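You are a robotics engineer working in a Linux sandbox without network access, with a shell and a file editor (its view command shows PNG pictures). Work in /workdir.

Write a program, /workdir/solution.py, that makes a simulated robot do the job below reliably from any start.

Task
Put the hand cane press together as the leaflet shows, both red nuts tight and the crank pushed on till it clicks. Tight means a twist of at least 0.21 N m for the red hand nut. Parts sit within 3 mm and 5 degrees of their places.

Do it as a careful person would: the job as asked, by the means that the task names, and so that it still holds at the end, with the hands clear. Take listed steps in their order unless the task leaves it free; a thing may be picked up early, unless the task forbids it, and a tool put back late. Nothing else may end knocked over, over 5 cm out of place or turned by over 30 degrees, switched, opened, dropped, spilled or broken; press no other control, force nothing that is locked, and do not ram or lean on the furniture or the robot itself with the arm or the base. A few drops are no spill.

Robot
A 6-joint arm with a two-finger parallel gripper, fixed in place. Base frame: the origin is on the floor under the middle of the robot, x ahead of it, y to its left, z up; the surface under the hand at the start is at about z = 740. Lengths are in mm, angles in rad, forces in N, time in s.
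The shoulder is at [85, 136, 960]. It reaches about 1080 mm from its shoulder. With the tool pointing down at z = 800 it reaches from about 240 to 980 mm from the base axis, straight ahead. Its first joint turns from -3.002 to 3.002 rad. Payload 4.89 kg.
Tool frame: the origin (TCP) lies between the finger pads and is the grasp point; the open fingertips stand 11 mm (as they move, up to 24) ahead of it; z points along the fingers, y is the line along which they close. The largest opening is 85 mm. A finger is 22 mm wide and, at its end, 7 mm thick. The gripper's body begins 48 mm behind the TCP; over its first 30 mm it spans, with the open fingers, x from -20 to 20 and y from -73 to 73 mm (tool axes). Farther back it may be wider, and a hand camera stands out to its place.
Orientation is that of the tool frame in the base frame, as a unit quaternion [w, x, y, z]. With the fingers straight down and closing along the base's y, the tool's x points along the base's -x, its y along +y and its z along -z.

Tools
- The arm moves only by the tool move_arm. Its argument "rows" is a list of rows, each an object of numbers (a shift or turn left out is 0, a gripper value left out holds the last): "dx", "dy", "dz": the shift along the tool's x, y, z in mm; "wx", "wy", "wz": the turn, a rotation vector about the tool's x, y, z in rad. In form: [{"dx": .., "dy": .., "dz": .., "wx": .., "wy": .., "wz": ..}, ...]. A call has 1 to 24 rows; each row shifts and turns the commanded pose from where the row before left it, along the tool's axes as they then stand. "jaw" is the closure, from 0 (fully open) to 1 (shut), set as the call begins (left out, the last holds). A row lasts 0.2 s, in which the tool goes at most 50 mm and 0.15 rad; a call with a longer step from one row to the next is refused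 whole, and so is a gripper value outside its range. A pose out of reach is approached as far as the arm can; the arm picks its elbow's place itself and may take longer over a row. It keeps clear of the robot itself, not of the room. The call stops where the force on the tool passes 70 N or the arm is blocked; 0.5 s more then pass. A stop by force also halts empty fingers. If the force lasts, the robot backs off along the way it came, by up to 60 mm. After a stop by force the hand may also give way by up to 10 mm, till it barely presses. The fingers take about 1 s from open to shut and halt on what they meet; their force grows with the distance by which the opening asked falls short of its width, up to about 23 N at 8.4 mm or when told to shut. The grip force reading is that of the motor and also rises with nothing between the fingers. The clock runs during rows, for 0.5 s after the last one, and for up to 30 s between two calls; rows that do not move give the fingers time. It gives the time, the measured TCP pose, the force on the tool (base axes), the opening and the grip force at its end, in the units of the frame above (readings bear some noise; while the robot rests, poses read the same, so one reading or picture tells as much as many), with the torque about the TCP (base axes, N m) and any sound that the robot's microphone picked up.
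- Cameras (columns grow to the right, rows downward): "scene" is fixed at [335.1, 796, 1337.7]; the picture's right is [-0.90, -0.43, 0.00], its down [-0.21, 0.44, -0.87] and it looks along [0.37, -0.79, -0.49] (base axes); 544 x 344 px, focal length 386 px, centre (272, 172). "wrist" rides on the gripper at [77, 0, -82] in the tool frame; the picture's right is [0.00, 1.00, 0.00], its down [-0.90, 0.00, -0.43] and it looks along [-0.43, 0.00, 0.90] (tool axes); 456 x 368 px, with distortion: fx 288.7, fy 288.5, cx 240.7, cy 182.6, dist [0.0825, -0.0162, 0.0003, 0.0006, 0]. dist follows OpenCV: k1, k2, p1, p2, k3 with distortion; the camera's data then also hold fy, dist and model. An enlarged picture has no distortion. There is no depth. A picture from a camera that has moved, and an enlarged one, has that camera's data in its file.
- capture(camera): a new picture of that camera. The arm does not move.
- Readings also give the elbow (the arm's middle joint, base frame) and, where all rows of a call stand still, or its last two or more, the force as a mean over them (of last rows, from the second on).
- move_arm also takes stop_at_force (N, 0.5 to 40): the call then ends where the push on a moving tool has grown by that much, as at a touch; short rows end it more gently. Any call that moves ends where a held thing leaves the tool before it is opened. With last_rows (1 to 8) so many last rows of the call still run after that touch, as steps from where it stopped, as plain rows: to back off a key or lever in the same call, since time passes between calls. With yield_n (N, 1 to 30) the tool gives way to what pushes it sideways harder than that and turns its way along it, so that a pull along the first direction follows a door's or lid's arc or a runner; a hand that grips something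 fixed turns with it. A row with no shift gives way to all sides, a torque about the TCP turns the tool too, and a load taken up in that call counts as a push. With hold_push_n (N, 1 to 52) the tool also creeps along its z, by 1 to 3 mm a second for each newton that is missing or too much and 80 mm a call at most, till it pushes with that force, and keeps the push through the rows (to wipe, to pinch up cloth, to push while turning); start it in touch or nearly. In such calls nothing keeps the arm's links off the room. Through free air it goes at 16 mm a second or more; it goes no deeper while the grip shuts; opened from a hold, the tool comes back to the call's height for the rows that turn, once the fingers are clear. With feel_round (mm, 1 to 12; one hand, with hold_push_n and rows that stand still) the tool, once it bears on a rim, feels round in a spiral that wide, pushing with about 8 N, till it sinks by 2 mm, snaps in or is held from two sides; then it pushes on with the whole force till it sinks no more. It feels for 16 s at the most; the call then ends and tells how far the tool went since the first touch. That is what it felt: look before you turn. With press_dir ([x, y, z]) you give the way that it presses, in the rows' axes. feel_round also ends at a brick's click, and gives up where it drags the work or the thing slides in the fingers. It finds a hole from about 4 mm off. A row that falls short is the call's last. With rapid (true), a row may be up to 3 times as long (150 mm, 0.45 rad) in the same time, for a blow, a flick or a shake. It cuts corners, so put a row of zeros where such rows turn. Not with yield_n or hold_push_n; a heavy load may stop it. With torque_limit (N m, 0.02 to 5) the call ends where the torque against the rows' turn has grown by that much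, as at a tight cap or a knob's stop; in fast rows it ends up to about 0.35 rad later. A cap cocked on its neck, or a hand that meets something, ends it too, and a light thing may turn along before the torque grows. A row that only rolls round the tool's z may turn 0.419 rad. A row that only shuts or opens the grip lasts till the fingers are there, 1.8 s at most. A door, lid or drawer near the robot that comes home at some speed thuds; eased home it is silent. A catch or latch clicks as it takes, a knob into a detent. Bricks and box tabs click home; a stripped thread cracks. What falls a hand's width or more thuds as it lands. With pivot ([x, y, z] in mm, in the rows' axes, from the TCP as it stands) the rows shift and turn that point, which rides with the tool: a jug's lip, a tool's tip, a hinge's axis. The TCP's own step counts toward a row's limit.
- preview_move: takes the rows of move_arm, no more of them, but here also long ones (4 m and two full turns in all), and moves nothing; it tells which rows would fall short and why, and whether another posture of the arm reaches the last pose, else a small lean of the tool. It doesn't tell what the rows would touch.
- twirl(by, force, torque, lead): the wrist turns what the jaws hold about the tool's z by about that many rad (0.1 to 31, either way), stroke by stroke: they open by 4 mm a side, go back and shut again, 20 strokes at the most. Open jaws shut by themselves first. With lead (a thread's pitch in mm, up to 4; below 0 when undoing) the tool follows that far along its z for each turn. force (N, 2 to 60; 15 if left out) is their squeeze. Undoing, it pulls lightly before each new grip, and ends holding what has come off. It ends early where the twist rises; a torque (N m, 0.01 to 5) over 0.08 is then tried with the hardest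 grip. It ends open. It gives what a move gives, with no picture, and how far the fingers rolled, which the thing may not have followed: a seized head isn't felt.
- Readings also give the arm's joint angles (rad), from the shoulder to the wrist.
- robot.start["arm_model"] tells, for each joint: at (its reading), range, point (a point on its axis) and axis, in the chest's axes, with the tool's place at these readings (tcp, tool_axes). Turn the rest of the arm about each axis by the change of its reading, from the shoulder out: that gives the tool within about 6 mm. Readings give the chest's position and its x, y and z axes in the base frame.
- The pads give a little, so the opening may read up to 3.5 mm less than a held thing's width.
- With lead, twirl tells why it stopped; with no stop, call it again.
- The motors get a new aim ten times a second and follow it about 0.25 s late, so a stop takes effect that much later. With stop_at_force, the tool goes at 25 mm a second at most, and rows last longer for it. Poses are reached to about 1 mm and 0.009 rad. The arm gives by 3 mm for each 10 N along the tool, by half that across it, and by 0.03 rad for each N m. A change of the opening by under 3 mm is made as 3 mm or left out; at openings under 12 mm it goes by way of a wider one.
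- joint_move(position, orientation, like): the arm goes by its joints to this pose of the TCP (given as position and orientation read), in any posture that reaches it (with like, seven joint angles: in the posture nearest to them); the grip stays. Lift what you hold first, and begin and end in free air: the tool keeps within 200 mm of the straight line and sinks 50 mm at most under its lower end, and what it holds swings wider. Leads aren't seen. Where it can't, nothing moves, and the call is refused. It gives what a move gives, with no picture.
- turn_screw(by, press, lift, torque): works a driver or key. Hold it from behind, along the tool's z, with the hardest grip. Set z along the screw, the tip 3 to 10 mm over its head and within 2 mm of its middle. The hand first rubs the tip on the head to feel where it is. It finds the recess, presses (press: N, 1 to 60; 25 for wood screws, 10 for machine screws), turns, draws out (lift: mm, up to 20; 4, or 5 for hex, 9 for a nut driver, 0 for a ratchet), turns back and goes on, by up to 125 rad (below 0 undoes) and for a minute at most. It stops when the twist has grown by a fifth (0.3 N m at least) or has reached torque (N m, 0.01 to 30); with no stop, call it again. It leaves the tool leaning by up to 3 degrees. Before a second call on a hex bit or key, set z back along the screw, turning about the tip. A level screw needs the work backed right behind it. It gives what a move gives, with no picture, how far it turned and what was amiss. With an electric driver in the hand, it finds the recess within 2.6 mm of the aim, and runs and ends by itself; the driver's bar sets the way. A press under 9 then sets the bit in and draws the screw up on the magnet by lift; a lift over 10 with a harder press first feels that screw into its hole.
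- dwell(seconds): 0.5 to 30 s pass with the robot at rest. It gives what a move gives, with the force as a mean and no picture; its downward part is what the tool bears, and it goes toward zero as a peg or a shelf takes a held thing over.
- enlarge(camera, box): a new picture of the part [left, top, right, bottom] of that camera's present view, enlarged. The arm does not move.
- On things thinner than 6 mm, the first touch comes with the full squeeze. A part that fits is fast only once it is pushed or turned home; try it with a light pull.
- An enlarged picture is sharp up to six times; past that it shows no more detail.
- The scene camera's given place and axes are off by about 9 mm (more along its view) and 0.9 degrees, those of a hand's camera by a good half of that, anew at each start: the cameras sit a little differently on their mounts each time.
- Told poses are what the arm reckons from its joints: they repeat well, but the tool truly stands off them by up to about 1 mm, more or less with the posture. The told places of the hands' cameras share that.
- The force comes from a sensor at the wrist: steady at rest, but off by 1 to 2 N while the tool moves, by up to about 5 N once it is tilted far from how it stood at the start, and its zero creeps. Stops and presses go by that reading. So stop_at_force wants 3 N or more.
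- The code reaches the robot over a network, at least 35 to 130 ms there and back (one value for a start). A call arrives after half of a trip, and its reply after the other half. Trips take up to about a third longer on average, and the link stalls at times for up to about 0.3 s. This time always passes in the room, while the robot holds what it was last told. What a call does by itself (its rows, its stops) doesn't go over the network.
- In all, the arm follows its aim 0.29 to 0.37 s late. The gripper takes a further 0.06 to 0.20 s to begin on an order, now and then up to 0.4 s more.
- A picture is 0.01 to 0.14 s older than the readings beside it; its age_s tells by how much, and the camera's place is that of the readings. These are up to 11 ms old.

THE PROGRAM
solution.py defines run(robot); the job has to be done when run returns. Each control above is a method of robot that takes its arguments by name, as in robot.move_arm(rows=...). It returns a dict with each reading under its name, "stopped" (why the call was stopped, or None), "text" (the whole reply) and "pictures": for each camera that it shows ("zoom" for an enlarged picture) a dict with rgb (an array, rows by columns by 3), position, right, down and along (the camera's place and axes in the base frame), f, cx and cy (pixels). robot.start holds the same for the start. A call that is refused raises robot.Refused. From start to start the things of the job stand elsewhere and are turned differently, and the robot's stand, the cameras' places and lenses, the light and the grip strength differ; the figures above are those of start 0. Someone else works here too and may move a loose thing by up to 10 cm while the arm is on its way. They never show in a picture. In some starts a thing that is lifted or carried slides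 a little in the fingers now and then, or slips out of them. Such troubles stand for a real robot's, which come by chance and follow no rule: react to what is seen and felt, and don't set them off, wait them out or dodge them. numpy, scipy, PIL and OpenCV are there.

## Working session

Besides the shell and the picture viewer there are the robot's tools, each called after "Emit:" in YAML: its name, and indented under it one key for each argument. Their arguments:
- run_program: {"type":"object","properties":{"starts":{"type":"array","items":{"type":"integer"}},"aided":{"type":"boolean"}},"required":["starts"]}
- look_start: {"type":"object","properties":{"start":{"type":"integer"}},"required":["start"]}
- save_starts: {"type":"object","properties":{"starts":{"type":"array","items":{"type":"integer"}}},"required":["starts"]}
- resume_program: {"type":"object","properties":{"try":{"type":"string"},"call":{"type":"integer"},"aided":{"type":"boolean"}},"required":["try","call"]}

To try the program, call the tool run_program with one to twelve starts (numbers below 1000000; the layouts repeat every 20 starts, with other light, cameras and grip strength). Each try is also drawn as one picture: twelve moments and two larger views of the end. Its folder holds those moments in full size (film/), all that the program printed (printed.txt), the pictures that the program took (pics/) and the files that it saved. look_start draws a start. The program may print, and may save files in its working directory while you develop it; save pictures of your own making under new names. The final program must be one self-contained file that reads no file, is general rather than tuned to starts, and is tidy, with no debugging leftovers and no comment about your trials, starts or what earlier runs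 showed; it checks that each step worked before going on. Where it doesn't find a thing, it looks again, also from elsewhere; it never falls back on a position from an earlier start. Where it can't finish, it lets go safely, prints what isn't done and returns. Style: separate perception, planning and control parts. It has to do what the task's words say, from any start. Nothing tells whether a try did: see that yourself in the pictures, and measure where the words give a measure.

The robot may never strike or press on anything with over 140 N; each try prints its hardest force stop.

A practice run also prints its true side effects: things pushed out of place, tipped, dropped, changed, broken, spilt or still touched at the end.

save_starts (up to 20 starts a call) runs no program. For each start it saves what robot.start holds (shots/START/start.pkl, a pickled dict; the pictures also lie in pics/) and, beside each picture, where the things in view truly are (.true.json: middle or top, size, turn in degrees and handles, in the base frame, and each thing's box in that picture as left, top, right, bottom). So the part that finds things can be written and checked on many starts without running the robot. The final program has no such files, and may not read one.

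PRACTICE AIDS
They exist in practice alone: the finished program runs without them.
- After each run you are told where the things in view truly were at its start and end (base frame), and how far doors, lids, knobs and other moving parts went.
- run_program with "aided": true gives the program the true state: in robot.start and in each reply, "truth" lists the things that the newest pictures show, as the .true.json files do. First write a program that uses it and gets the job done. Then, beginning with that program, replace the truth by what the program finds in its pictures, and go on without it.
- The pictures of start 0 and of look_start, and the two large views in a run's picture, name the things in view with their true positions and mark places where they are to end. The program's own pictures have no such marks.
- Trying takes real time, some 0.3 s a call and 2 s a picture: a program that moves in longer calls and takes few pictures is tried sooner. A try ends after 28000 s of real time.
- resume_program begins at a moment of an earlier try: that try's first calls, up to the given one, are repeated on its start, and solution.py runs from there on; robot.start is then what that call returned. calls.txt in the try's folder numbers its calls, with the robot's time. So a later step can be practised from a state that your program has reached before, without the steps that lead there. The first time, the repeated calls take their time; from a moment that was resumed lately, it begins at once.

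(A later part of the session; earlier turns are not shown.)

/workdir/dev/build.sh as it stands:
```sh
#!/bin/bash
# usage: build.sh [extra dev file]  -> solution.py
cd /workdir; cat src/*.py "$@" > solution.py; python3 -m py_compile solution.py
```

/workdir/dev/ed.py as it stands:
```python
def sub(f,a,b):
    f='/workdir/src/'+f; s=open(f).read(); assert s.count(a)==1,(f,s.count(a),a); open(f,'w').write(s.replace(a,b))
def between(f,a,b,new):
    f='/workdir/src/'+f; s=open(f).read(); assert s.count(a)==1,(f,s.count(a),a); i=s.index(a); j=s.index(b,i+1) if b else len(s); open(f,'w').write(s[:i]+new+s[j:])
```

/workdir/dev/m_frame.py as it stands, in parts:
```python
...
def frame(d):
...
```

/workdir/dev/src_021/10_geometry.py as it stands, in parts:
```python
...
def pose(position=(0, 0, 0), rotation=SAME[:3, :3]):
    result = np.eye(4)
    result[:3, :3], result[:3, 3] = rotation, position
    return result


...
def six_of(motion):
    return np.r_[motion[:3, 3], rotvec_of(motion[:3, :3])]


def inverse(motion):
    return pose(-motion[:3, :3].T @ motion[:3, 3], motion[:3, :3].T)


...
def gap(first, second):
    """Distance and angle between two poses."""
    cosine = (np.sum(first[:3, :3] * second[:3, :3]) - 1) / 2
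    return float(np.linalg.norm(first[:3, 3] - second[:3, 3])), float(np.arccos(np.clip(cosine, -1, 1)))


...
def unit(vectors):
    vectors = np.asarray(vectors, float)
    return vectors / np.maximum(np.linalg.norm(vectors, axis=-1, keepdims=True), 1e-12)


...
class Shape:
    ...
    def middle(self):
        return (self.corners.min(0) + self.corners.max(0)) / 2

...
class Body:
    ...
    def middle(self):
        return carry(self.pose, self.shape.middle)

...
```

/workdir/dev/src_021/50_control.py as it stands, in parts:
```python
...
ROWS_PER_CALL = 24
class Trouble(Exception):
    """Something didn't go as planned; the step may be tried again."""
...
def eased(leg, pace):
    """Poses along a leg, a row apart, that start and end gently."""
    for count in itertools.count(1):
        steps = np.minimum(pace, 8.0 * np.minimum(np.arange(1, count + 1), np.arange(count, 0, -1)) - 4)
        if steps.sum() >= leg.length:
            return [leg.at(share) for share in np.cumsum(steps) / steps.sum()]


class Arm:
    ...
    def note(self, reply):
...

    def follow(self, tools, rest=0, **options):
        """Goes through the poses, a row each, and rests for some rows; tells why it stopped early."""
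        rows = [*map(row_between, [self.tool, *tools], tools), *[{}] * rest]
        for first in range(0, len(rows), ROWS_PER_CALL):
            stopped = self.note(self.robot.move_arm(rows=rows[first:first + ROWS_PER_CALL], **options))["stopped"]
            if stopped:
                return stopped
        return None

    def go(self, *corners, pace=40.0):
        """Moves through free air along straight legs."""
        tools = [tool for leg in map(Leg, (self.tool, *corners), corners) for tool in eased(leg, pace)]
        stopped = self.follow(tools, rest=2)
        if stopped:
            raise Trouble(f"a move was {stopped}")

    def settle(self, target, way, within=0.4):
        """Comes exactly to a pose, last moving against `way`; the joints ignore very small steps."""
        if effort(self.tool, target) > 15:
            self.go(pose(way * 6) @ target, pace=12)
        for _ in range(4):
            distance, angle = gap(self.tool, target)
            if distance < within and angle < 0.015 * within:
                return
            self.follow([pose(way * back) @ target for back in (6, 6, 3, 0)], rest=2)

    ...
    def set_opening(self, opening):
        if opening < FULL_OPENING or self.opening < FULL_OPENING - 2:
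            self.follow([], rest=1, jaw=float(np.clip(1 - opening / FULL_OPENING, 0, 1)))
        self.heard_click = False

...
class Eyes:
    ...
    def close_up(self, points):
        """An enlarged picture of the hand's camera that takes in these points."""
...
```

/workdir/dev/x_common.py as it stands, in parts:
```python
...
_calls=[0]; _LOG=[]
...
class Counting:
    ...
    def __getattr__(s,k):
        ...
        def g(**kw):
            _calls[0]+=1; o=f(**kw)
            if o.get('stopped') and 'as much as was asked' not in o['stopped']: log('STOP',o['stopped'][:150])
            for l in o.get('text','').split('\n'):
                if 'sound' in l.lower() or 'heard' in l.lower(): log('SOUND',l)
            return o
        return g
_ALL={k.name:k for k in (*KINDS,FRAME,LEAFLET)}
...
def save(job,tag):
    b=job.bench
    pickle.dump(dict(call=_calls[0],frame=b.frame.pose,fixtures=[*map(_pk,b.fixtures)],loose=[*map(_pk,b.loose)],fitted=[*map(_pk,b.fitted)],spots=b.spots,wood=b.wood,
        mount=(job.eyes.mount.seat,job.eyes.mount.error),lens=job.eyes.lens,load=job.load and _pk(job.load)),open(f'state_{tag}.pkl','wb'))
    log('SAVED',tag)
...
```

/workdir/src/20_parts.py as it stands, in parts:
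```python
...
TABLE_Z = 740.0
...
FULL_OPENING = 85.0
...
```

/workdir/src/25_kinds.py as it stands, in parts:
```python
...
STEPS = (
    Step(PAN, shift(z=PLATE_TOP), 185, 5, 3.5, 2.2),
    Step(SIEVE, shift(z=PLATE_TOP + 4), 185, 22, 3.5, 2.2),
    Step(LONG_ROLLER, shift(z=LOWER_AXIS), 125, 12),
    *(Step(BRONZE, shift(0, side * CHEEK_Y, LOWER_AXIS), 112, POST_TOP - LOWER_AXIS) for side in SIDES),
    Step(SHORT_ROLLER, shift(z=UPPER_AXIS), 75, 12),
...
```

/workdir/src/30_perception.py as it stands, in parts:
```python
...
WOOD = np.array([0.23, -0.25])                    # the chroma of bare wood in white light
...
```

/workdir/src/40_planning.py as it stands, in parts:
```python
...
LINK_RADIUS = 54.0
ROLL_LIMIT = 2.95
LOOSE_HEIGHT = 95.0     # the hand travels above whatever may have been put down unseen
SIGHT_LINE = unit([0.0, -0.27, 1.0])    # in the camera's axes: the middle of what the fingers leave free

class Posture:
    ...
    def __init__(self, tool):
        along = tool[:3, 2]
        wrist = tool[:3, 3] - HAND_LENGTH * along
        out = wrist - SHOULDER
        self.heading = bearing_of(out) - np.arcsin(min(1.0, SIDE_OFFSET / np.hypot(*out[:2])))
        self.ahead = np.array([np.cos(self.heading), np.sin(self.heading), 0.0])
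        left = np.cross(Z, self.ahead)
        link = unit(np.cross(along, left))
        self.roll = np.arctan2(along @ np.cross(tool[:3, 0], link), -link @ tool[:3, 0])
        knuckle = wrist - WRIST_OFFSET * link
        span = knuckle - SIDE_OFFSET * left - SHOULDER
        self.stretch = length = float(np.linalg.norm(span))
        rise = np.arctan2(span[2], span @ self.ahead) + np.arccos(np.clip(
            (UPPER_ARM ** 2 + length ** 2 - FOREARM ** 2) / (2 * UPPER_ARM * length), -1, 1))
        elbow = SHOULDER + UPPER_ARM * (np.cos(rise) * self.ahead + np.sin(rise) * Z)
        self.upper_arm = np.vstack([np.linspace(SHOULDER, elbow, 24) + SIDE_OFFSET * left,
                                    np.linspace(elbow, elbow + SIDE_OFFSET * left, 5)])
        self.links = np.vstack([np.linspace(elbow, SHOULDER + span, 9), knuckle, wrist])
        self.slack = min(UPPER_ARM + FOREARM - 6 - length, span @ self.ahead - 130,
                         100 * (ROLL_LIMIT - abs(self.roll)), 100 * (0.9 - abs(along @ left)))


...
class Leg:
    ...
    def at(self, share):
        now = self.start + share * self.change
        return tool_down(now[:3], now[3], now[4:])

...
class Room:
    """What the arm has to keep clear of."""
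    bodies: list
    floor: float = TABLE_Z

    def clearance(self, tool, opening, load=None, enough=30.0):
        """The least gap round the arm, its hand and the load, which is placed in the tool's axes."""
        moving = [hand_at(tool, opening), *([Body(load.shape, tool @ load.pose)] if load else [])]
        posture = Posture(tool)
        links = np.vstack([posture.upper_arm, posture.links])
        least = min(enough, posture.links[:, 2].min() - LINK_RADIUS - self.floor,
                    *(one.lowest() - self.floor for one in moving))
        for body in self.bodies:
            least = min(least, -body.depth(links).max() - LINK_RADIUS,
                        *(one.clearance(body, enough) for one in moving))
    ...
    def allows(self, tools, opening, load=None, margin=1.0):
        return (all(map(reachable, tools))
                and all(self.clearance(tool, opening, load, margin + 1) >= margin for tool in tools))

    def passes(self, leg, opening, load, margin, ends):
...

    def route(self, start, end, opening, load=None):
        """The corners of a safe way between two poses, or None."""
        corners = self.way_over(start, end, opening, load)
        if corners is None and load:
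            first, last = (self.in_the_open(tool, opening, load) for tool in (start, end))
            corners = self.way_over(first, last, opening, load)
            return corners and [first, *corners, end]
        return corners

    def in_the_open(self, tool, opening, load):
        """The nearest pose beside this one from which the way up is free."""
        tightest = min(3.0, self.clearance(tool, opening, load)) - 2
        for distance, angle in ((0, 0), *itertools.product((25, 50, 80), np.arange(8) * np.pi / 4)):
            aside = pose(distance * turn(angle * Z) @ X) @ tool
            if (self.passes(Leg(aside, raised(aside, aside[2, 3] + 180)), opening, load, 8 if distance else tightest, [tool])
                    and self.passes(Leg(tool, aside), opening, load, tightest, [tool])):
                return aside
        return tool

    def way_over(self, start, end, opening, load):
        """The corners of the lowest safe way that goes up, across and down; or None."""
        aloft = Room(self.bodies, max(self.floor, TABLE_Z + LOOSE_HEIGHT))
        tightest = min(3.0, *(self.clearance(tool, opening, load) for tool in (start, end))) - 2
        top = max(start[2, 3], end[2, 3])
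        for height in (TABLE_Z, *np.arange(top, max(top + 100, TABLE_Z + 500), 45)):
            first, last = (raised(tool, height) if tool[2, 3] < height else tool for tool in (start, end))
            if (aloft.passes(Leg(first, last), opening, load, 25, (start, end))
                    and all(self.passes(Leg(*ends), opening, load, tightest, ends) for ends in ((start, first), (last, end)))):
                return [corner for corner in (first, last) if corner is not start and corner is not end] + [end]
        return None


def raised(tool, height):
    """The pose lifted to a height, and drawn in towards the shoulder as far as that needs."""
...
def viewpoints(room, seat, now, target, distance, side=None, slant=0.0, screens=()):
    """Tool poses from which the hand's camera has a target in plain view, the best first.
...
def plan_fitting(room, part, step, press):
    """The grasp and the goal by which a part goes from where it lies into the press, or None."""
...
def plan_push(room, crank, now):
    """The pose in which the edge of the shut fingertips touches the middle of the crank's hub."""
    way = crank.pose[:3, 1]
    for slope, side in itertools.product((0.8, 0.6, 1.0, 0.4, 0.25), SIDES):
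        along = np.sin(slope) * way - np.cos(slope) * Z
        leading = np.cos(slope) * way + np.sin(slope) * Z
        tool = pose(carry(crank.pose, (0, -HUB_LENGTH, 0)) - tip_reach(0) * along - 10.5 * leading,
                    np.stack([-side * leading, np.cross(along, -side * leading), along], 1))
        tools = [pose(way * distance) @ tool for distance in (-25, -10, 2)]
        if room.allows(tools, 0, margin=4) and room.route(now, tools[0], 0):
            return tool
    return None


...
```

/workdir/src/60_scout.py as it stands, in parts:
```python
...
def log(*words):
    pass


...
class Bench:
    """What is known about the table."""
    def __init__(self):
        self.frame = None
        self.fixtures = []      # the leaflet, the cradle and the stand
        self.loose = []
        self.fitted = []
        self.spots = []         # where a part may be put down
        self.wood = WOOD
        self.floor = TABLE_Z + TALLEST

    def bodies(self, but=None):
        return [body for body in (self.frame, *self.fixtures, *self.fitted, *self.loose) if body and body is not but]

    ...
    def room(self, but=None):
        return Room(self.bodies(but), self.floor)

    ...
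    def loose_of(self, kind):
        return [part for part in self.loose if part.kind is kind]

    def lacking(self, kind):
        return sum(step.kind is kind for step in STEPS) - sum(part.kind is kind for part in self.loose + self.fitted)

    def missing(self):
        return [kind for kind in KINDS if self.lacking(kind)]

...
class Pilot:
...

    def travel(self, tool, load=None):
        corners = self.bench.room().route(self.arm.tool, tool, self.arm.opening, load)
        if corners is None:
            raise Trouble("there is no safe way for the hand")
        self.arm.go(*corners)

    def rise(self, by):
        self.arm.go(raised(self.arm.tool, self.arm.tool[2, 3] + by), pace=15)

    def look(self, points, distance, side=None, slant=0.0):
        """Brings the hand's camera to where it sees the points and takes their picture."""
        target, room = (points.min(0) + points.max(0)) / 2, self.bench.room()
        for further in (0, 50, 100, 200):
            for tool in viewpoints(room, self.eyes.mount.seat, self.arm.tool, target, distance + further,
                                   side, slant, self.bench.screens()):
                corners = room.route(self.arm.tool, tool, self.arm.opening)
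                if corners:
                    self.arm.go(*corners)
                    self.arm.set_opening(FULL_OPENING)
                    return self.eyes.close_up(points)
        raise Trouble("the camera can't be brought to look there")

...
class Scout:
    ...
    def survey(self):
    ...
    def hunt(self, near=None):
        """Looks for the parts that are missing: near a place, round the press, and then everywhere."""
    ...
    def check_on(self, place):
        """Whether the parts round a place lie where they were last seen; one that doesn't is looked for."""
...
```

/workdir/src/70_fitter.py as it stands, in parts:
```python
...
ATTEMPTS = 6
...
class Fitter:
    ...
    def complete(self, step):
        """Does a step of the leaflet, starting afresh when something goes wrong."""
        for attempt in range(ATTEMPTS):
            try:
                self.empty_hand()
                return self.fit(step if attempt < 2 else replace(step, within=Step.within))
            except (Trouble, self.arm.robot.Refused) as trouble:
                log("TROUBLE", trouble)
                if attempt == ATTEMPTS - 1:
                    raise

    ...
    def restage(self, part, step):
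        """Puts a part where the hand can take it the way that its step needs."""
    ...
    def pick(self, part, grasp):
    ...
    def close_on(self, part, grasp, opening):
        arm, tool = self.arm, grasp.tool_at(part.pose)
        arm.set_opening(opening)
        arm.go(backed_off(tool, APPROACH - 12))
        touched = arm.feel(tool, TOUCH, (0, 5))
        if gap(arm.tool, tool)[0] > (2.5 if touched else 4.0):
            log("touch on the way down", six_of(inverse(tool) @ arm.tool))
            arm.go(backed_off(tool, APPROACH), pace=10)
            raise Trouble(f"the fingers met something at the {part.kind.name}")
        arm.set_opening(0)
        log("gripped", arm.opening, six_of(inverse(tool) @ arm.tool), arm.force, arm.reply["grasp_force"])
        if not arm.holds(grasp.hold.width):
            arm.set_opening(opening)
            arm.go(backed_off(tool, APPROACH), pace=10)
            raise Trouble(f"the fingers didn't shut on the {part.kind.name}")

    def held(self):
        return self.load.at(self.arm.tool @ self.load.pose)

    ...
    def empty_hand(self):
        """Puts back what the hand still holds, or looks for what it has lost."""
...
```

```bash
cd /workdir && cat > /tmp/e1.py <<'E'
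exec(open('/workdir/dev/ed.py').read())
P='/workdir/src/40_planning.py'; C='/workdir/src/50_control.py'; S='/workdir/src/60_scout.py'; F='/workdir/src/70_fitter.py'
sub(P,'''ROLL_LIMIT = 2.95
''','''ROLL_LIMIT = 2.95
FOLDED = 170.0          # the forearm's end can't come nearer to the shoulder
''')
sub(P,'span @ self.ahead - 130,','span @ self.ahead - FOLDED,')
sub(P,'''    floor: float = TABLE_Z

''','''    floor: float = TABLE_Z
    shunned: tuple = ()     # poses that the hand has failed to get to

''')
sub(P,'''        return (all(map(reachable, tools))
                and all(self.clearance''','''        return (all(map(reachable, tools))
                and not any(np.less(gap(tool, other), (10, 0.15)).all() for tool in tools for other in self.shunned)
                and all(self.clearance''')
between(P,'    def route(self','    def in_the_open','''    def routes(self, start, end, opening, load=None):
        """The corners of safe ways between two poses, the plainest first."""
        yield from self.ways_over(start, end, opening, load)
        if load:
            first, last = (self.in_the_open(tool, opening, load) for tool in (start, end))
            yield from ([first, *corners, end] for corners in self.ways_over(first, last, opening, load))

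''')
sub(P,'''    def way_over(self, start, end, opening, load):
        """The corners of the lowest safe way that goes up, across and down; or None."""''','''    def ways_over(self, start, end, opening, load):
        """The corners of safe ways that go up, across and down, the lowest first."""''')
sub(P,'''                return [corner for corner in (first, last) if corner is not start and corner is not end] + [end]
        return None
''','''                yield [corner for corner in (first, last) if corner is not start and corner is not end] + [end]
''')
sub(P,'room.route(now, tools[0], 0):','any(room.routes(now, tools[0], 0)):')
between(C,'    def follow(self','    def settle','''    def follow(self, tools, rest=0, **options):
        """Goes through the poses, a row each, and rests for some rows; tells why it stopped early."""
        rows = [*map(row_between, [self.tool, *tools], tools), *[{}] * rest]
        for first in range(0, len(rows), ROWS_PER_CALL):
            reply = self.note(self.robot.move_arm(rows=rows[first:first + ROWS_PER_CALL], **options))
            if reply["stopped"] or "out of reach" in reply["text"]:
                return reply["stopped"] or "out of reach"
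        return None

    def reaches(self, corners):
        """Whether the arm could go along these legs; it doesn't move."""
        shares = np.linspace(0, 1, 1 + ROWS_PER_CALL // len(corners))[1:]
        tools = [leg.at(share) for leg in map(Leg, (self.tool, *corners), corners) for share in shares]
        return "every row is in reach" in self.robot.preview_move(rows=[*map(row_between, [self.tool, *tools], tools)])["text"]

    def go(self, *corners, pace=40.0):
        """Moves through free air along straight legs."""
        tools = [tool for leg in map(Leg, (self.tool, *corners), corners) for tool in eased(leg, pace)]
        stopped = self.follow(tools, rest=2)
        if stopped:
            raise Trouble(f"a move was {stopped}")

''')
sub(S,'''        self.wood = WOOD
''','''        self.shunned = []       # poses that the hand has failed to get to in the present step
        self.wood = WOOD
''')
sub(S,'Room(self.bodies(but), self.floor)','Room(self.bodies(but), self.floor, tuple(self.shunned))')
between(S,'    def travel(self','    def rise','''    def way_to(self, tool, load=None):
        return next(filter(self.arm.reaches, self.bench.room().routes(self.arm.tool, tool, self.arm.opening, load)), None)

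    def travel(self, tool, load=None):
        corners = self.way_to(tool, load)
        if corners is None:
            self.bench.shunned.append(tool)
            raise Trouble("there is no safe way for the hand")
        self.arm.go(*corners)

''')
between(S,'        target, room = (points','        raise Trouble("the camera','''        target, room = (points.min(0) + points.max(0)) / 2, self.bench.room()
        for screens, further in itertools.product((self.bench.screens(), ()), (0, 50, 100, 200)):
            for tool in viewpoints(room, self.eyes.mount.seat, self.arm.tool, target, distance + further,
                                   side, slant, screens):
                if corners := self.way_to(tool):
                    self.arm.go(*corners)
                    self.arm.set_opening(FULL_OPENING)
                    return self.eyes.close_up(points)
''')
sub(F,'''            log("touch on the way down", six_of(inverse(tool) @ arm.tool))
''','''            log("touch on the way down", six_of(inverse(tool) @ arm.tool))
            self.bench.shunned.append(tool)
''')
sub(F,'''        for attempt in range(ATTEMPTS):
            try:
                self.empty_hand()''','''        self.bench.shunned.clear()
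        for attempt in range(ATTEMPTS):
            try:
                self.empty_hand()''')
sub('/workdir/dev/x_common.py',"""            for l in o.get('text','').split('\\n'):
""","""            for l in o.get('text','').split('\\n'):
                if 'short by' in l: log('SHORT',k,l[:200])
""")
E
python3 /tmp/e1.py; grep -n "route(" -r src dev/*.py | cut -c1-120; cat dev/t23.py; cat dev/t24.py
```

```text
src/60_scout.py:89:        corners = self.bench.room().route(self.arm.tool, tool, self.arm.opening, load)
src/60_scout.py:103:                corners = room.route(self.arm.tool, tool, self.arm.opening)
src/40_planning.py:103:    def route(self, start, end, opening, load=None):
src/40_planning.py:340:        if room.allows(tools, 0, margin=4) and room.route(now, tools[0], 0):
dev/t21.py:4:r=b.room().route(t,shift(z=22)@goal@g.grip,32,load); print(up,t[:3,3],[c[:3,3] for c in r],time.time()-t0)
dev/t21.py:5:r=b.room().route(shift(z=22)@goal@g.grip,t,32,load); print([c[:3,3] for c in r])
dev/t24.py:22:            ok=room.route(shift(z=35)@g.tool_at(part.pose),e,g.hold.width,part.at(inverse(g.grip)))
dev/t26.py:8:    v=list(viewpoints(room,m.seat,tool,plan[1][:3,3],380+f,None,0,b.screens())); print(f,len(v),[bool(room.
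exec(open('/workdir/dev/t9.py').read().split("if __name__")[0])
for run in sys.argv[1:]:
    b,m,d=state(run,0); simulate(run,b)
exec(open('/workdir/dev/lib.py').read())
rng=np.random.default_rng(int(sys.argv[1]))
runs=['021_start140','021_start151','021_start118','021_start134','021_start127','021_start135']
for tag in eval(sys.argv[2]):
  st=STEPS[tag]
  for fi,rest in enumerate(st.kind.fallen):
    out=[]
    for run in runs*2:
        b,m,d=state(run,tag); part=b.loose_of(st.kind)[rng.integers(len(b.loose_of(st.kind)))]; press=b.frame.pose; room=b.room(but=part); p0=part.middle
        while True:
            sh=rng.uniform(0,0.6); xy=(p0*(1-sh)+sh*press[:3,3])[:2]+rng.normal(0,35,2)
            part.pose=shift(*xy,740)@spin(Z,rng.uniform(-np.pi,np.pi))@rest
            if all(part.clearance(o)>1 for o in room.bodies): break
        t=time.time(); res=''; r0=np.hypot(*(part.middle-SHOULDER)[:2]); c0=min(part.clearance(o,99) for o in room.bodies)
        for n in range(5):
            if plan_fitting(room,part,st,press): res+='F'; break
            for moves in (1,2,3):
                pl=plan_detour(room,part,st,press,b.spots,moves)
                if pl: break
            if not pl: res+=f'X(r{r0:.0f},c{c0:.0f})'; break
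            g,place=pl; a=backed_off(g.tool_at(part.pose),APPROACH); e=shift(z=35)@g.tool_at(place)
            ok=room.route(shift(z=35)@g.tool_at(part.pose),e,g.hold.width,part.at(inverse(g.grip)))
            res+=str(moves)+('' if ok else '!'); part.pose=place
        out.append(res+(f'[{time.time()-t:.0f}s]' if time.time()-t>5 else ''))
    print(st.kind.name,fi,' '.join(out),flush=True)Traceback (most recent call last):
  File "/tmp/e1.py", line 3, in <module>
    sub(P,'''ROLL_LIMIT = 2.95
    ~~~^^^^^^^^^^^^^^^^^^^^^^^
    ''','''ROLL_LIMIT = 2.95
    ^^^^^^^^^^^^^^^^^^^^^^^^
    FOLDED = 170.0          # the forearm's end can't come nearer to the shoulder
    ^^^^^^^^^^^^^^^^^^^^^^^^^^^^^^^^^^^^^^^^^^^^^^^^^^^^^^^^^^^^^^^^^^^^^^^^^^^^^
    ''')
    ^^^^
  File "<string>", line 2, in sub
FileNotFoundError: [Errno 2] No such file or directory: '/workdir/src//workdir/src/40_planning.py'
```

```bash
cd /workdir && cat dev/ed.py && sed -i "s#'/workdir/src/#'#g; s#sub('/workdir/dev/x_common.py'#sub('../dev/x_common.py'#" /tmp/e1.py && python3 /tmp/e1.py && sed -i 's/room\.route(\(.*\))$/any(room.routes(\1))/' dev/t24.py && grep -n "routes(" dev/t24.py && dev/build.sh dev/x_common.py && (time python3 dev/t23.py $(ls runs | grep -E '^0(19|20|21)_') 2>&1 | cut -c1-200)
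```

```text
def sub(f,a,b):
    f='/workdir/src/'+f; s=open(f).read(); assert s.count(a)==1,(f,s.count(a),a); open(f,'w').write(s.replace(a,b))
def between(f,a,b,new):
    f='/workdir/src/'+f; s=open(f).read(); assert s.count(a)==1,(f,s.count(a),a); i=s.index(a); j=s.index(b,i+1) if b else len(s); open(f,'w').write(s[:i]+new+s[j:])
22:            ok=any(room.routes(shift(z=35)@g.tool_at(part.pose),e,g.hold.width,part.at(inverse(g.grip))))
019_start104 1.4 jupa 0.30, jusi 0.26, loro 0.21, brbe 0.00, brbe 0.00, shro 0.01, nybe 0.00, nybe 0.00, fegu 0.00, tobr 0.00, renu 0.00, renu 0.00, hacr 0.14 swing8 pushTrue set0.47
019_start105 1.3 jupa 0.30, jusi 0.65, loro 0.06, brbe 0.00, brbe 0.00, shro 0.01, nybe 0.00, nybe 0.00, fegu 0.28/33, tobr 0.00, renu 0.00, renu 0.00, hacr 0.14 swing7 pushTrue set0.47
019_start106 2.5 jupa 0.30, jusi 0.26, loro 0.06, brbe 0.00, brbe 0.00, shro 0.01, nybe 0.00, nybe 0.00, fegu 0.28/33, tobr 0.00, renu 0.00, renu 0.40, hacr 0.14 swing8 pushTrue set0.47
019_start109 1.5 jupa 0.30, jusi 0.26, loro 0.06, brbe 0.00, brbe 0.00, shro 0.01, nybe 0.00, nybe 0.00, fegu 0.00, tobr 0.00, renu 0.00, renu 0.09, hacr 0.14 swing8 pushTrue set0.47
019_start110 1.6 jupa 0.30, jusi 0.26, loro 0.06, brbe 0.00, brbe 0.00, shro 0.16, nybe 0.00, nybe 0.52/14, fegu 0.00, tobr 0.00, renu 0.00, renu 0.00, hacr 0.14 swing8 pushTrue set0.47
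Traceback (most recent call last):
  File "/workdir/dev/t23.py", line 3, in <module>
    b,m,d=state(run,0); simulate(run,b)
          ~~~~~^^^^^^^
  File "<string>", line 43, in state
FileNotFoundError: [Errno 2] No such file or directory: '/workdir/runs/019_start111/state_0.pkl'
real	0m8.713s
user	0m8.755s
sys	0m0.042s
```

```bash
cd /workdir && python3 dev/t23.py $(ls runs | grep -E '^0(20|21)_') 2>&1 | sed -E 's/(nybe|brbe|renu|tobr|shro|fegu) 0.0[01], //g' | cut -c1-200; sed -n 1,30p dev/t9.py | cut -c1-220
```

```text
020_start112 1.3 jupa 0.30, jusi 0.26, loro 0.06, hacr 0.14 swing8 pushTrue set0.47
020_start113 1.2 jupa 0.30, jusi 0.35, loro 0.06, hacr 0.14 swing8 pushTrue set0.47
020_start116 1.2 jupa 0.30, jusi 0.26, loro 0.06, renu 0.00/14, hacr 0.14 swing8 pushTrue set0.47
020_start117 1.4 jupa 0.30, jusi 0.73, loro 0.06, shro 0.16, fegu 0.17, hacr 0.14 swing7 pushTrue set0.47
020_start126 2.5 jupa 0.30, jusi 0.26, loro 0.06, fegu 0.28/33, renu 0.40, hacr 0.14 swing8 pushTrue set0.47
020_start131 3.5 jupa 0.30, jusi 0.26, loro 0.21, brbe DET(0.70,481,606)0.28, renu 0.52, hacr 0.14 swing8 pushTrue set0.47
021_start118 1.3 jupa 0.30, jusi 0.26, loro 0.06, brbe 0.09, renu 0.09, hacr 0.14 swing5 pushTrue set0.47
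021_start119 2.2 jupa 0.30, jusi 0.26, loro 0.06, renu 0.40, hacr 0.14 swing8 pushTrue set0.47
021_start121 1.2 jupa 0.30, jusi 0.26, loro 0.06, nybe 0.09/14, hacr 0.14 swing8 pushTrue set0.47
021_start122 1.3 jupa 0.30, jusi 0.35, loro 0.06, fegu 0.40, hacr 0.48/14 swing3 pushTrue set0.47
021_start123 1.3 jupa 0.30, jusi 0.26, loro 0.06, hacr 0.14 swing8 pushTrue set0.47
021_start127 1.3 jupa 0.30, jusi 0.26, loro 0.06, brbe 0.28, hacr 0.14 swing8 pushTrue set0.47
021_start128 1.6 jupa 0.30, jusi 0.26, loro 0.06, fegu 1.01/56, renu 0.09, hacr 0.14 swing7 pushTrue set0.47
021_start134 1.3 jupa 0.30, jusi 1.22, loro 0.06, brbe 0.17, fegu 0.28, hacr 0.14 swing4 pushTrue set0.47
021_start135 4.2 jupa DET(0.83,899,405)0.30, jusi 0.35/14, loro 0.06, fegu 0.09, renu 0.09, hacr 0.48/8 swing3 pushTrue set0.47
021_start140 1.3 jupa 0.30, jusi 0.26, loro 0.06, fegu 1.11/56, hacr 0.14 swing7 pushTrue set0.47
021_start146 2.4 jupa 0.30, jusi 0.26, loro 0.06, fegu 0.28/33, renu 0.40, hacr 0.14 swing8 pushTrue set0.47
021_start151 3.2 jupa 0.30, jusi 0.26, loro 0.21, brbe DET(0.70,481,607)0.17/8, renu 0.52, hacr 0.14 swing8 pushTrue set0.47
exec(open('/workdir/dev/lib.py').read())
def true_parts(s,fr=None):
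    P=[]
    for t in truth(s):
        k=[k for k in KINDS if k.name==t['name']][0]; a=np.radians(t['yaw']); c=np.array(t['centre'])
        off={PAN:90,SIEVE:90,BRONZE:90,NYLON:90,GUARD:90,BRIDGE:90,NUT:0,LONG_ROLLER:180,SHORT_ROLLER:180,CRANK:139.4}[k]
        T=spin(Z,a+np.radians(off))@k.rests[0]; m=carry(T,k.shape.middle)
        P.append(part_at(k,shift(c[0]-m[0],c[1]-m[1],740)@T))
    return P
def simulate(s,b):
    o=[]; t0=time.time(); press=b.frame.pose
    for st in STEPS:
        res=''
        for _ in range(2):
            parts=b.loose_of(st.kind)
            if not parts: res='?'; break
            plans=[(p,*pl) for p in parts if (pl:=plan_fitting(b.room(but=p),p,st,press))]
            if plans:
                p,g,goal=min(plans,key=lambda x:x[1].cost); res+=f"{g.cost:.2f}/{opening_for(b.room(but=p),p,g)-g.hold.width:.0f}"; break
            p=parts[0]; d=plan_detour(b.room(but=p),p,st,press,b.spots,1)
            if not d: res+='FAIL'; break
            res+=f'DET({d[0].cost:.2f},{d[1][0,3]:.0f},{d[1][1,3]:.0f})'; p.pose=d[1]
        if parts: b.loose.remove(p)
        if st.kind is CRANK and plans:
            cr=part_at(CRANK,press@st.goal); tool=goal@g.grip
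            sw=plan_swing(b.room(),tool,part_at(CRANK,goal),cr); res+=f' swing{len(sw)} push{plan_push(b.room(),cr,shift(z=100)@tool) is not None} set{next((round(g.cost,2) for g in grasps_of(cr) if opening_for(b.room(),
        o.append(f"{st.kind.name.split()[0][:2]}{st.kind.name.split()[-1][:2]} {res}".replace('/22','')); b.fitted.append(part_at(st.kind,press@st.goal))
    print(s,round(time.time()-t0,1),', '.join(o),flush=True)
if __name__=='__main__':
  for s in LF:
```

```bash
cd /workdir && cat > dev/x_d.py <<'E'


def drop(job, part, grasp, rng, top=150):
    arm, b = job.arm, job.bench
    job.pick(part, grasp)
    up = rng.uniform(20, top); to = unit((b.frame.middle - arm.tool[:3, 3]) * (1, 1, 0))
    arm.go(pose(to * rng.uniform(0, 60) * (up > 70)) @ raised(arm.tool, arm.tool[2, 3] + up))
    side = rng.uniform(0, 6)
    arm.follow([pose(to * side * k + Z * 3 * k) @ arm.tool for k in range(1, 5)], jaw=float(1 - (job.grasp.hold.width + 3.5) / 85))
    log('dropped from', job.held().middle)
    arm.set_opening(0); job.empty_hand()

def drop_test(job, order, seed):
    b = job.bench; rng = np.random.default_rng(seed); gone = []
    b.missing = lambda: [k for k in Bench.missing(b) if k not in gone]
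    for tag in order:
        step = STEPS[tag]; b.shunned.clear()
        log('== drop', step.kind.name)
        parts = [p for p in b.loose_of(step.kind) if plan_fitting(b.room(but=p), p, step, b.frame.pose)]
        if not parts or step.kind in gone: continue
        part = parts[rng.integers(len(parts))]
        try:
            if not job.scout.check_on(part.middle): continue
            drop(job, part, plan_fitting(b.room(but=part), part, step, b.frame.pose)[0], rng)
        except Trouble as t:
            log('TROUBLE', t); job.empty_hand(); continue
        others = [p for p in parts if p is not part] + [p for p in b.loose_of(step.kind)[:-1]]
        for n in range(7):
            try:
                job.empty_hand()
                if b.lacking(step.kind): job.scout.hunt(job.arm.tool[:3, 3])
                if b.lacking(step.kind): log('RESULT not found', step.kind.name); gone.append(step.kind); break
                part = b.loose_of(step.kind)[-1]
                if not job.scout.check_on(part.middle): continue
                log('lies', part.middle, part.pose[2], part.support)
                save(job, f'd{_calls[0]}'); t = time.process_time()
                if plan_fitting(b.room(but=part), part, step, b.frame.pose): log('RESULT ok', step.kind.name, n); break
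                job.restage(part, step); log('cpu', round(time.process_time() - t))
            except Trouble as t:
                log('TROUBLE', t)
                if "can't take" in str(t): log('RESULT no plan', step.kind.name); break
        else: log('RESULT failed', step.kind.name)
    for p in b.loose: log('end', p.kind.name, p.middle, p.pose[2])
    job.pilot.rise(100)
E
cat > dev/x_c.py <<'E'
def run(robot):
    job = Fitter(Counting(robot)); job.scout.survey(); save(job, 0)
    drop_test(job, (3, 6, 10, 4, 7, 5), int(abs(job.bench.frame.middle[1]) * 100))
E
dev/build.sh dev/x_common.py dev/x_d.py dev/x_c.py
```

```text
(no output)
```

Emit:
run_program:
  starts: [100,102,104,109,113,116]
  aided: true

```text
start 100: the program ran to its end; ended at 1422 s after 804 calls; force stops 0; side effects: none; picture: runs/025_start100/film.png
truly, at the start (base frame, mm): juice pan middle [879.0, 195.0, 753.0], turned -59.0 degrees; juice sieve middle [908.0, 368.0, 758.0], turned -42.0 degrees; long-shaft roller middle [641.0, 319.0, 780.0], turned 172.0 degrees; short-shaft roller middle [726.0, 319.0, 780.0], turned 172.0 degrees; bronze bearing middle [809.0, -340.0, 765.0], turned 25.0 degrees; nylon bearing middle [644.0, -9.0, 760.0], turned 1.0 degrees; bronze bearing middle [612.0, -110.0, 765.0], turned -92.0 degrees; nylon bearing middle [653.0, -394.0, 760.0], turned 71.0 degrees; top bridge middle [658.0, -303.0, 752.0], turned 180.0 degrees; feed guard middle [1018.0, -278.0, 789.0], turned -126.0 degrees; red hand nut middle [627.0, 176.0, 750.0], turned -70.0 degrees; red hand nut middle [676.0, -205.0, 750.0], turned -8.0 degrees; hand crank middle [844.0, -194.0, 752.0], turned -145.0 degrees
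truly, at the end (base frame, mm): juice pan middle [879.0, 195.0, 753.0], turned -59.0 degrees; juice sieve middle [908.0, 368.0, 758.0], turned -42.0 degrees; long-shaft roller middle [642.0, 319.0, 780.0], turned 172.0 degrees; short-shaft roller middle [722.0, 293.0, 802.0], turned 172.0 degrees; bronze bearing middle [832.0, -375.0, 765.0], turned -29.0 degrees; nylon bearing middle [644.0, -9.0, 760.0], turned 1.0 degrees; bronze bearing middle [614.0, -110.0, 765.0], turned -90.0 degrees; nylon bearing middle [732.0, 150.0, 760.0], turned 173.0 degrees; top bridge middle [658.0, -303.0, 752.0], turned 180.0 degrees; feed guard middle [1018.0, -278.0, 789.0], turned -126.0 degrees; red hand nut middle [632.0, 125.0, 750.0], turned -158.0 degrees; red hand nut middle [676.0, -205.0, 750.0], turned -8.0 degrees; hand crank middle [844.0, -194.0, 752.0], turned -145.0 degrees

start 102: the program ran to its end; ended at 1255 s after 745 calls; force stops 0; side effects: none; picture: runs/025_start102/film.png
truly, at the start (base frame, mm): juice pan middle [952.0, 171.0, 753.0], turned 68.0 degrees; juice sieve middle [880.0, 399.0, 758.0], turned -152.0 degrees; long-shaft roller middle [666.0, 274.0, 780.0], turned -172.0 degrees; short-shaft roller middle [747.0, 298.0, 780.0], turned -172.0 degrees; bronze bearing middle [675.0, -5.0, 765.0], turned 78.0 degrees; nylon bearing middle [695.0, -122.0, 760.0], turned 92.0 degrees; bronze bearing middle [663.0, -370.0, 765.0], turned -47.0 degrees; nylon bearing middle [639.0, -197.0, 760.0], turned 138.0 degrees; top bridge middle [793.0, -365.0, 752.0], turned 76.0 degrees; feed guard middle [969.0, -363.0, 789.0], turned -62.0 degrees; red hand nut middle [721.0, -180.0, 750.0], turned -51.0 degrees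; red hand nut middle [819.0, 156.0, 750.0], turned -68.0 degrees; hand crank middle [966.0, -200.0, 752.0], turned -154.0 degrees
truly, at the end (base frame, mm): juice pan middle [952.0, 171.0, 753.0], turned 68.0 degrees; juice sieve middle [880.0, 399.0, 758.0], turned -152.0 degrees; long-shaft roller middle [663.0, 274.0, 780.0], turned -172.0 degrees; short-shaft roller middle [709.0, 276.0, 791.0], turned 12.0 degrees; bronze bearing middle [676.0, -5.0, 765.0], turned 82.0 degrees; nylon bearing middle [710.0, -126.0, 760.0], turned 129.0 degrees; bronze bearing middle [679.0, -406.0, 752.0], turned 138.0 degrees; nylon bearing middle [660.0, -226.0, 760.0], turned 138.0 degrees; top bridge middle [793.0, -365.0, 752.0], turned 76.0 degrees; feed guard middle [969.0, -363.0, 789.0], turned -62.0 degrees; red hand nut middle [721.0, -180.0, 750.0], turned -51.0 degrees; red hand nut middle [660.0, 101.0, 750.0], turned 109.0 degrees; hand crank middle [966.0, -200.0, 752.0], turned -154.0 degrees

start 104: the program ran to its end; ended at 1782 s after 1029 calls; force stops 0; side effects: hp nut on the floor; picture: runs/025_start104/film.png
truly, at the start (base frame, mm): juice pan middle [883.0, 268.0, 753.0], turned 157.0 degrees; juice sieve middle [887.0, 471.0, 758.0], turned -92.0 degrees; long-shaft roller middle [651.0, 399.0, 780.0], turned -171.0 degrees; short-shaft roller middle [732.0, 425.0, 780.0], turned -171.0 degrees; bronze bearing middle [606.0, -131.0, 765.0], turned 104.0 degrees; nylon bearing middle [772.0, -39.0, 760.0], turned -173.0 degrees; bronze bearing middle [686.0, -25.0, 765.0], turned -132.0 degrees; nylon bearing middle [610.0, -255.0, 760.0], turned -93.0 degrees; top bridge middle [724.0, -194.0, 752.0],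 turned -126.0 degrees; feed guard middle [882.0, -219.0, 789.0], turned -95.0 degrees; red hand nut middle [649.0, 80.0, 750.0], turned -75.0 degrees; red hand nut middle [694.0, 232.0, 750.0], turned -65.0 degrees; hand crank middle [891.0, -40.0, 752.0], turned -124.0 degrees
truly, at the end (base frame, mm):

start 109: the program ran to its end; ended at 1570 s after 849 calls; force stops 0; side effects: none; picture: runs/025_start109/film.png
truly, at the start (base frame, mm): juice pan middle [780.0, 332.0, 753.0], turned 129.0 degrees; juice sieve middle [803.0, 496.0, 758.0], turned -35.0 degrees; long-shaft roller middle [524.0, 305.0, 780.0], turned -173.0 degrees; short-shaft roller middle [606.0, 328.0, 780.0], turned -173.0 degrees; bronze bearing middle [506.0, -194.0, 765.0], turned -137.0 degrees; nylon bearing middle [694.0, -61.0, 760.0], turned 104.0 degrees; bronze bearing middle [534.0, -1.0, 765.0], turned -169.0 degrees; nylon bearing middle [742.0, -209.0, 760.0], turned 180.0 degrees; top bridge middle [620.0, -189.0, 752.0], turned -75.0 degrees; feed guard middle [831.0, -171.0, 789.0], turned -62.0 degrees; red hand nut middle [688.0, 12.0, 750.0], turned -23.0 degrees; red hand nut middle [840.0, 123.0, 750.0], turned 83.0 degrees; hand crank middle [795.0, -32.0, 752.0], turned -150.0 degrees
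truly, at the end (base frame, mm): juice pan middle [890.0, 366.0, 753.0], turned 113.0 degrees; juice sieve middle [807.0, 502.0, 758.0], turned -33.0 degrees; long-shaft roller middle [524.0, 306.0, 780.0], turned -172.0 degrees; short-shaft roller middle [791.0, 361.0, 764.0], turned -147.0 degrees; bronze bearing middle [506.0, -194.0, 765.0], turned -137.0 degrees; nylon bearing middle [701.0, -89.0, 760.0], turned -132.0 degrees; bronze bearing middle [535.0, 57.0, 760.0], turned -173.0 degrees; nylon bearing middle [740.0, -208.0, 760.0], turned 176.0 degrees; top bridge middle [620.0, -189.0, 752.0], turned -75.0 degrees; feed guard middle [831.0, -171.0, 789.0], turned -62.0 degrees; red hand nut middle [651.0, -14.0, 750.0], turned 165.0 degrees; red hand nut middle [840.0, 123.0, 750.0], turned 83.0 degrees; hand crank middle [795.0, -32.0, 752.0], turned -147.0 degrees

start 113: the program ran to its end; ended at 1480 s after 835 calls; force stops 0; side effects: hp top on the floor; picture: runs/025_start113/film.png
truly, at the start (base frame, mm): juice pan middle [763.0, 287.0, 753.0], turned -172.0 degrees; juice sieve middle [859.0, 533.0, 758.0], turned -83.0 degrees; long-shaft roller middle [522.0, 393.0, 780.0], turned -175.0 degrees; short-shaft roller middle [604.0, 413.0, 780.0], turned -175.0 degrees; bronze bearing middle [595.0, 0.0, 765.0], turned 66.0 degrees; nylon bearing middle [652.0, -194.0, 760.0], turned -35.0 degrees; bronze bearing middle [589.0, 117.0, 765.0], turned 113.0 degrees; nylon bearing middle [611.0, -88.0, 760.0], turned 10.0 degrees; top bridge middle [545.0, -217.0, 752.0], turned 81.0 degrees; feed guard middle [810.0, -243.0, 789.0], turned -66.0 degrees; red hand nut middle [810.0, 137.0, 750.0], turned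 118.0 degrees; red hand nut middle [527.0, -57.0, 750.0], turned 34.0 degrees; hand crank middle [715.0, -79.0, 752.0], turned -162.0 degrees
truly, at the end (base frame, mm): juice pan middle [763.0, 287.0, 753.0], turned -172.0 degrees; juice sieve middle [859.0, 533.0, 758.0], turned -83.0 degrees; long-shaft roller middle [528.0, 392.0, 780.0], turned -172.0 degrees; short-shaft roller middle [607.0, 430.0, 780.0], turned -172.0 degrees; bronze bearing middle [595.0, 0.0, 765.0], turned 66.0 degrees; nylon bearing middle [652.0, -194.0, 760.0], turned -35.0 degrees; bronze bearing middle [699.0, 112.0, 762.0], turned 31.0 degrees; top bridge middle [545.0, -217.0, 752.0], turned 81.0 degrees; feed guard middle [810.0, -243.0, 789.0], turned -66.0 degrees; red hand nut middle [616.0, 253.0, 750.0], turned -88.0 degrees; red hand nut middle [516.0, -42.0, 750.0], turned -26.0 degrees; hand crank middle [715.0, -79.0, 752.0], turned -162.0 degrees; roller cradle middle [568.0, 410.0, 760.0], turned -82.0 degrees

start 116: the program ran to its end; ended at 695 s after 442 calls; force stops 0; side effects: none; picture: runs/025_start116/film.png
truly, at the start (base frame, mm): juice pan middle [799.0, 214.0, 753.0], turned -86.0 degrees; juice sieve middle [827.0, 390.0, 758.0], turned -7.0 degrees; long-shaft roller middle [574.0, 257.0, 780.0], turned -170.0 degrees; short-shaft roller middle [655.0, 284.0, 780.0], turned -170.0 degrees; bronze bearing middle [853.0, -25.0, 765.0], turned 136.0 degrees; nylon bearing middle [530.0, -365.0, 760.0], turned -8.0 degrees; bronze bearing middle [555.0, -94.0, 765.0], turned 51.0 degrees; nylon bearing middle [638.0, -148.0, 760.0], turned 101.0 degrees; top bridge middle [633.0, -291.0, 752.0], turned 116.0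 degrees; feed guard middle [795.0, -321.0, 789.0], turned -56.0 degrees; red hand nut middle [856.0, 41.0, 750.0], turned 168.0 degrees; red hand nut middle [820.0, -114.0, 750.0], turned -127.0 degrees; hand crank middle [830.0, -199.0, 752.0], turned -149.0 degrees; roller cradle middle [614.0, 270.0, 760.0], turned -80.0 degrees
truly, at the end (base frame, mm): juice pan middle [799.0, 214.0, 753.0], turned -86.0 degrees; juice sieve middle [827.0, 390.0, 758.0], turned -7.0 degrees; long-shaft roller middle [574.0, 257.0, 779.0], turned -169.0 degrees; short-shaft roller middle [654.0, 283.0, 780.0], turned -169.0 degrees; bronze bearing middle [870.0, 11.0, 752.0], turned -79.0 degrees; nylon bearing middle [639.0, -392.0, 756.0], turned -88.0 degrees; bronze bearing middle [554.0, -94.0, 765.0], turned 51.0 degrees; nylon bearing middle [550.0, -19.0, 760.0], turned 59.0 degrees; top bridge middle [633.0, -291.0, 752.0], turned 116.0 degrees; feed guard middle [795.0, -321.0, 789.0], turned -56.0 degrees; red hand nut middle [550.0, 56.0, 750.0], turned 144.0 degrees; red hand nut middle [820.0, -114.0, 750.0], turned -127.0 degrees; hand crank middle [830.0, -199.0, 752.0], turned -149.0 degrees; roller cradle middle [614.0, 270.0, 760.0], turned -79.0 degrees
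```

```bash
cd /workdir && for s in 100 102 104 109 113 116; do echo "--- $s"; grep -E "== drop|RESULT|TROUBLE|SHORT|lies|touch|gone|LOST|detour|STOP" runs/025_start$s/log.txt | sed -E 's/ == drop / ## /; s/\.[0-9]\b//g; s/-0 /0 /g' | grep -v LOST | cut -c1-110 | tr '\n' ';' | sed 's/;\([0-9]* ##\)/\n\1/g'; echo; done
```

```text
--- 100
108 ## bronze bearing;141 lies [614 -110 765] [0 0 1 740] 0.66;141 RESULT ok bronze bearing 0
141 ## nylon bearing;174 lies [643 -362 752] [0 1 0 752] 0.66;174 detour to [633 -374 741];199 lies [633 -375 761] [0 0 1 741] 0.66;199 RESULT ok nylon bearing 1
199 ## red hand nut;233 lies [576 193 750] [0 0 -1 760] 0.71;233 detour to [632 135 756];257 lies [631 125 756] [0 1 0 756] 0.79;257 detour to [632 125 740];282 lies [632 124 750] [0 0 1 740] 0.86;282 RESULT ok red hand nut 2
282 ## bronze bearing;315 lies [836 -389 760] [-1 0 0 760] 0.71;315 detour to [833 -374 741];341 lies [833 -375 766] [0 0 1 741] 0.75;341 RESULT ok bronze bearing 1
341 ## nylon bearing;374 lies [706 -423 752] [0 1 0 752] 0.55;374 detour to [712 152 751];398 lies [732 149 751] [0 1 0 751] 0.57;398 detour to [732 150 740];423 lies [732 150 760] [0 0 1 740] 0.74;423 RESULT ok nylon bearing 2
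423 ## short-shaft roller;803 RESULT not found short-shaft roller;
--- 102
149 ## bronze bearing;182 lies [676 -4 764] [0 0 1 739] 0.65;182 RESULT ok bronze bearing 0
182 ## nylon bearing;215 lies [657 -213 752] [0 1 0 752] 0.60;215 detour to [659 -225 739];240 lies [660 -225 759] [0 0 1 739] 0.63;240 RESULT ok nylon bearing 1
240 ## red hand nut;274 lies [879 115 749] [0 0 -1 759] 0.72;274 detour to [659 99 760];300 lies [659 99 749] [0 0 -1 760] 0.68;300 detour to [660 109 755];314 TROUBLE the fingers didn't shut on the red hand nut;319 gone red hand nut 0.16;335 lies [654 112 749] [0 0 -1 759] 0.73;335 detour to [660 109 755];359 lies [659 100 755] [0 1 0 755] 0.79;359 detour to [659 99 739];384 lies [660 100 749] [0 0 1 739] 0.76;384 RESULT ok red hand nut 5
384 ## bronze bearing;395 STOP stopped in row 7: the held thing left the tool; the commanded pose is now the measured one;395 TROUBLE a move was stopped in row 7: the held thing left the tool; the commanded pose is now the measured 
439 ## nylon bearing;472 lies [699 -115 752] [0 1 0 752] 0.56;472 detour to [709 -125 739];497 lies [711 -126 759] [0 0 1 739] 0.66;497 RESULT ok nylon bearing 1
497 ## short-shaft roller;744 RESULT not found short-shaft roller;
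--- 104
110 ## bronze bearing;209 lies [710 -1 753] [0 1 0 753] 0.38;209 TROUBLE the hand can't take the bronze bearing;209 RESULT no plan bronze bearing
209 ## nylon bearing;242 lies [658 -272 754] [0 1 0 754] 0.38;242 detour to [627 -212 740];267 lies [627 -212 760] [0 0 1 740] 0.70;267 RESULT ok nylon bearing 1
267 ## red hand nut;440 RESULT not found red hand nut
440 ## bronze bearing;473 lies [602 -98 750] [0 1 0 750] 0.60;473 detour to [627 -87 739];499 lies [628 -88 764] [0 0 1 739] 0.73;499 RESULT ok bronze bearing 1
499 ## nylon bearing;532 gone nylon bearing 0.23;549 gone nylon bearing 0.32;594 gone nylon bearing 0.28;754 gone nylon bearing 0.32;799 gone nylon bearing 0.32;816 gone nylon bearing 0.32;847 gone nylon bearing 0.33;875 RESULT failed nylon bearing
875 ## short-shaft roller;1028 lies [641 411 765] [0 0 1 765] 0.33;1028 TROUBLE the hand can't take the short-shaft roller;1028 RESULT no plan short-shaft roller;
--- 109
105 ## bronze bearing;140 lies [534 0 764] [0 0 1 739] 0.73;140 RESULT ok bronze bearing 0
140 ## nylon bearing;173 lies [779 -42 759] [0 0 -1 779] 0.63;173 detour to [687 -103 759];198 lies [701 -87 759] [-1 0 0 759] 0.75;198 detour to [700 -88 739];223 lies [700 -88 759] [0 0 1 739] 0.73;223 RESULT ok nylon bearing 2
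223 ## red hand nut;257 lies [725 -15 749] [0 0 -1 759] 0.72;257 detour to [650 -13 760];282 lies [650 -12 750] [0 0 -1 760] 0.71;282 detour to [660 -13 755];295 TROUBLE the fingers didn't shut on the red hand nut;300 gone red hand nut 0.06;316 lies [662 -12 750] [0 0 -1 760] 0.73;316 detour to [650 -13 760];340 lies [649 -13 750] [0 0 -1 760] 0.71;340 detour to [660 -13 755];353 TROUBLE the fingers didn't shut on the red hand nut;358 gone red hand nut 0.06;374 lies [662 -13 750] [0 0 -1 760] 0.70;374 detour to [650 -13 760];394 RESULT failed red hand nut
394 ## bronze bearing;408 STOP stopped in row 5: the held thing left the tool; the commanded pose is now the measured one;408 TROUBLE a move was stopped in row 5: the held thing left the tool; the commanded pose is now the measured 
424 ## nylon bearing;458 lies [740 -208 760] [0 0 1 740] 0.78;458 RESULT ok nylon bearing 0
458 ## short-shaft roller;848 RESULT not found short-shaft roller;
--- 113
107 ## bronze bearing;279 RESULT not found bronze bearing
279 ## nylon bearing;312 gone red hand nut 0.03;329 lies [472 -85 751] [0 1 0 751] 0.62;329 detour to [541 -97 739];354 lies [540 -97 759] [0 0 1 739] 0.66;354 RESULT ok nylon bearing 2
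354 ## red hand nut;388 lies [813 141 748] [0 0 -1 758] 0.74;388 detour to [616 252 759];412 lies [616 253 749] [0 0 -1 759] 0.71;412 detour to [621 261 755];425 TROUBLE the fingers didn't shut on the red hand nut;430 gone red hand nut 0.13;447 lies [619 261 748] [0 0 -1 758] 0.72;447 detour to [616 252 759];471 lies [617 253 749] [0 0 -1 759] 0.70;471 detour to [621 260 755];496 lies [619 250 755] [0 1 0 755] 0.72;496 detour to [616 252 739];522 lies [616 253 749] [0 0 1 739] 0.82;522 RESULT ok red hand nut 6
522 ## bronze bearing
522 ## nylon bearing;782 RESULT not found nylon bearing
782 ## short-shaft roller;817 gone long-shaft roller 0.27;834 lies [606 431 778] [0 0 1 778] 0.66;834 RESULT ok short-shaft roller 1;
--- 116
105 ## bronze bearing;138 gone red hand nut 0.14;153 lies [870 11 750] [0 1 0 750] 0.67;153 TROUBLE the hand can't take the bronze bearing;153 RESULT no plan bronze bearing
153 ## nylon bearing;186 lies [637 -391 753] [0 1 0 753] 0.35;186 detour to [575 -344 739];189 TROUBLE there is no room for the hand at the nylon bearing;192 lies [637 -391 753] [0 1 0 753] 0.35;192 detour to [575 -344 739];195 TROUBLE there is no room for the hand at the nylon bearing;198 lies [637 -391 753] [0 1 0 753] 0.35;198 detour to [575 -344 739];211 TROUBLE the fingers didn't shut on the nylon bearing;216 lies [638 -390 753] [0 1 0 753] 0.35;216 detour to [575 -344 739];219 TROUBLE there is no room for the hand at the nylon bearing;222 lies [638 -390 753] [0 1 0 753] 0.35;222 detour to [575 -344 739];225 TROUBLE there is no room for the hand at the nylon bearing;228 lies [638 -390 753] [0 1 0 753] 0.35;228 detour to [575 -344 739];231 TROUBLE there is no room for the hand at the nylon bearing;234 lies [638 -390 753] [0 1 0 753] 0.35;234 detour to [575 -344 739];237 TROUBLE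 there is no room for the hand at the nylon bearing;237 RESULT failed nylon bearing
237 ## red hand nut;271 lies [857 83 755] [0 1 0 755] 0.68;271 detour to [543 48 756];296 lies [550 55 756] [0 1 0 756] 0.65;296 detour to [550 55 740];321 lies [549 56 750] [0 0 1 740] 0.84;321 RESULT ok red hand nut 2
321 ## bronze bearing;332 STOP stopped in row 6: the held thing left the tool; the commanded pose is now the measured one;332 TROUBLE a move was stopped in row 6: the held thing left the tool; the commanded pose is now the measured 
348 ## nylon bearing;381 lies [568 -45 751] [0 1 0 751] 0.62;381 detour to [550 -19 740];407 lies [550 -18 760] [0 0 1 740] 0.68;407 RESULT ok nylon bearing 1
407 ## short-shaft roller;441 lies [653 283 779] [0 0 1 779] 0.66;441 RESULT ok short-shaft roller 0;
```

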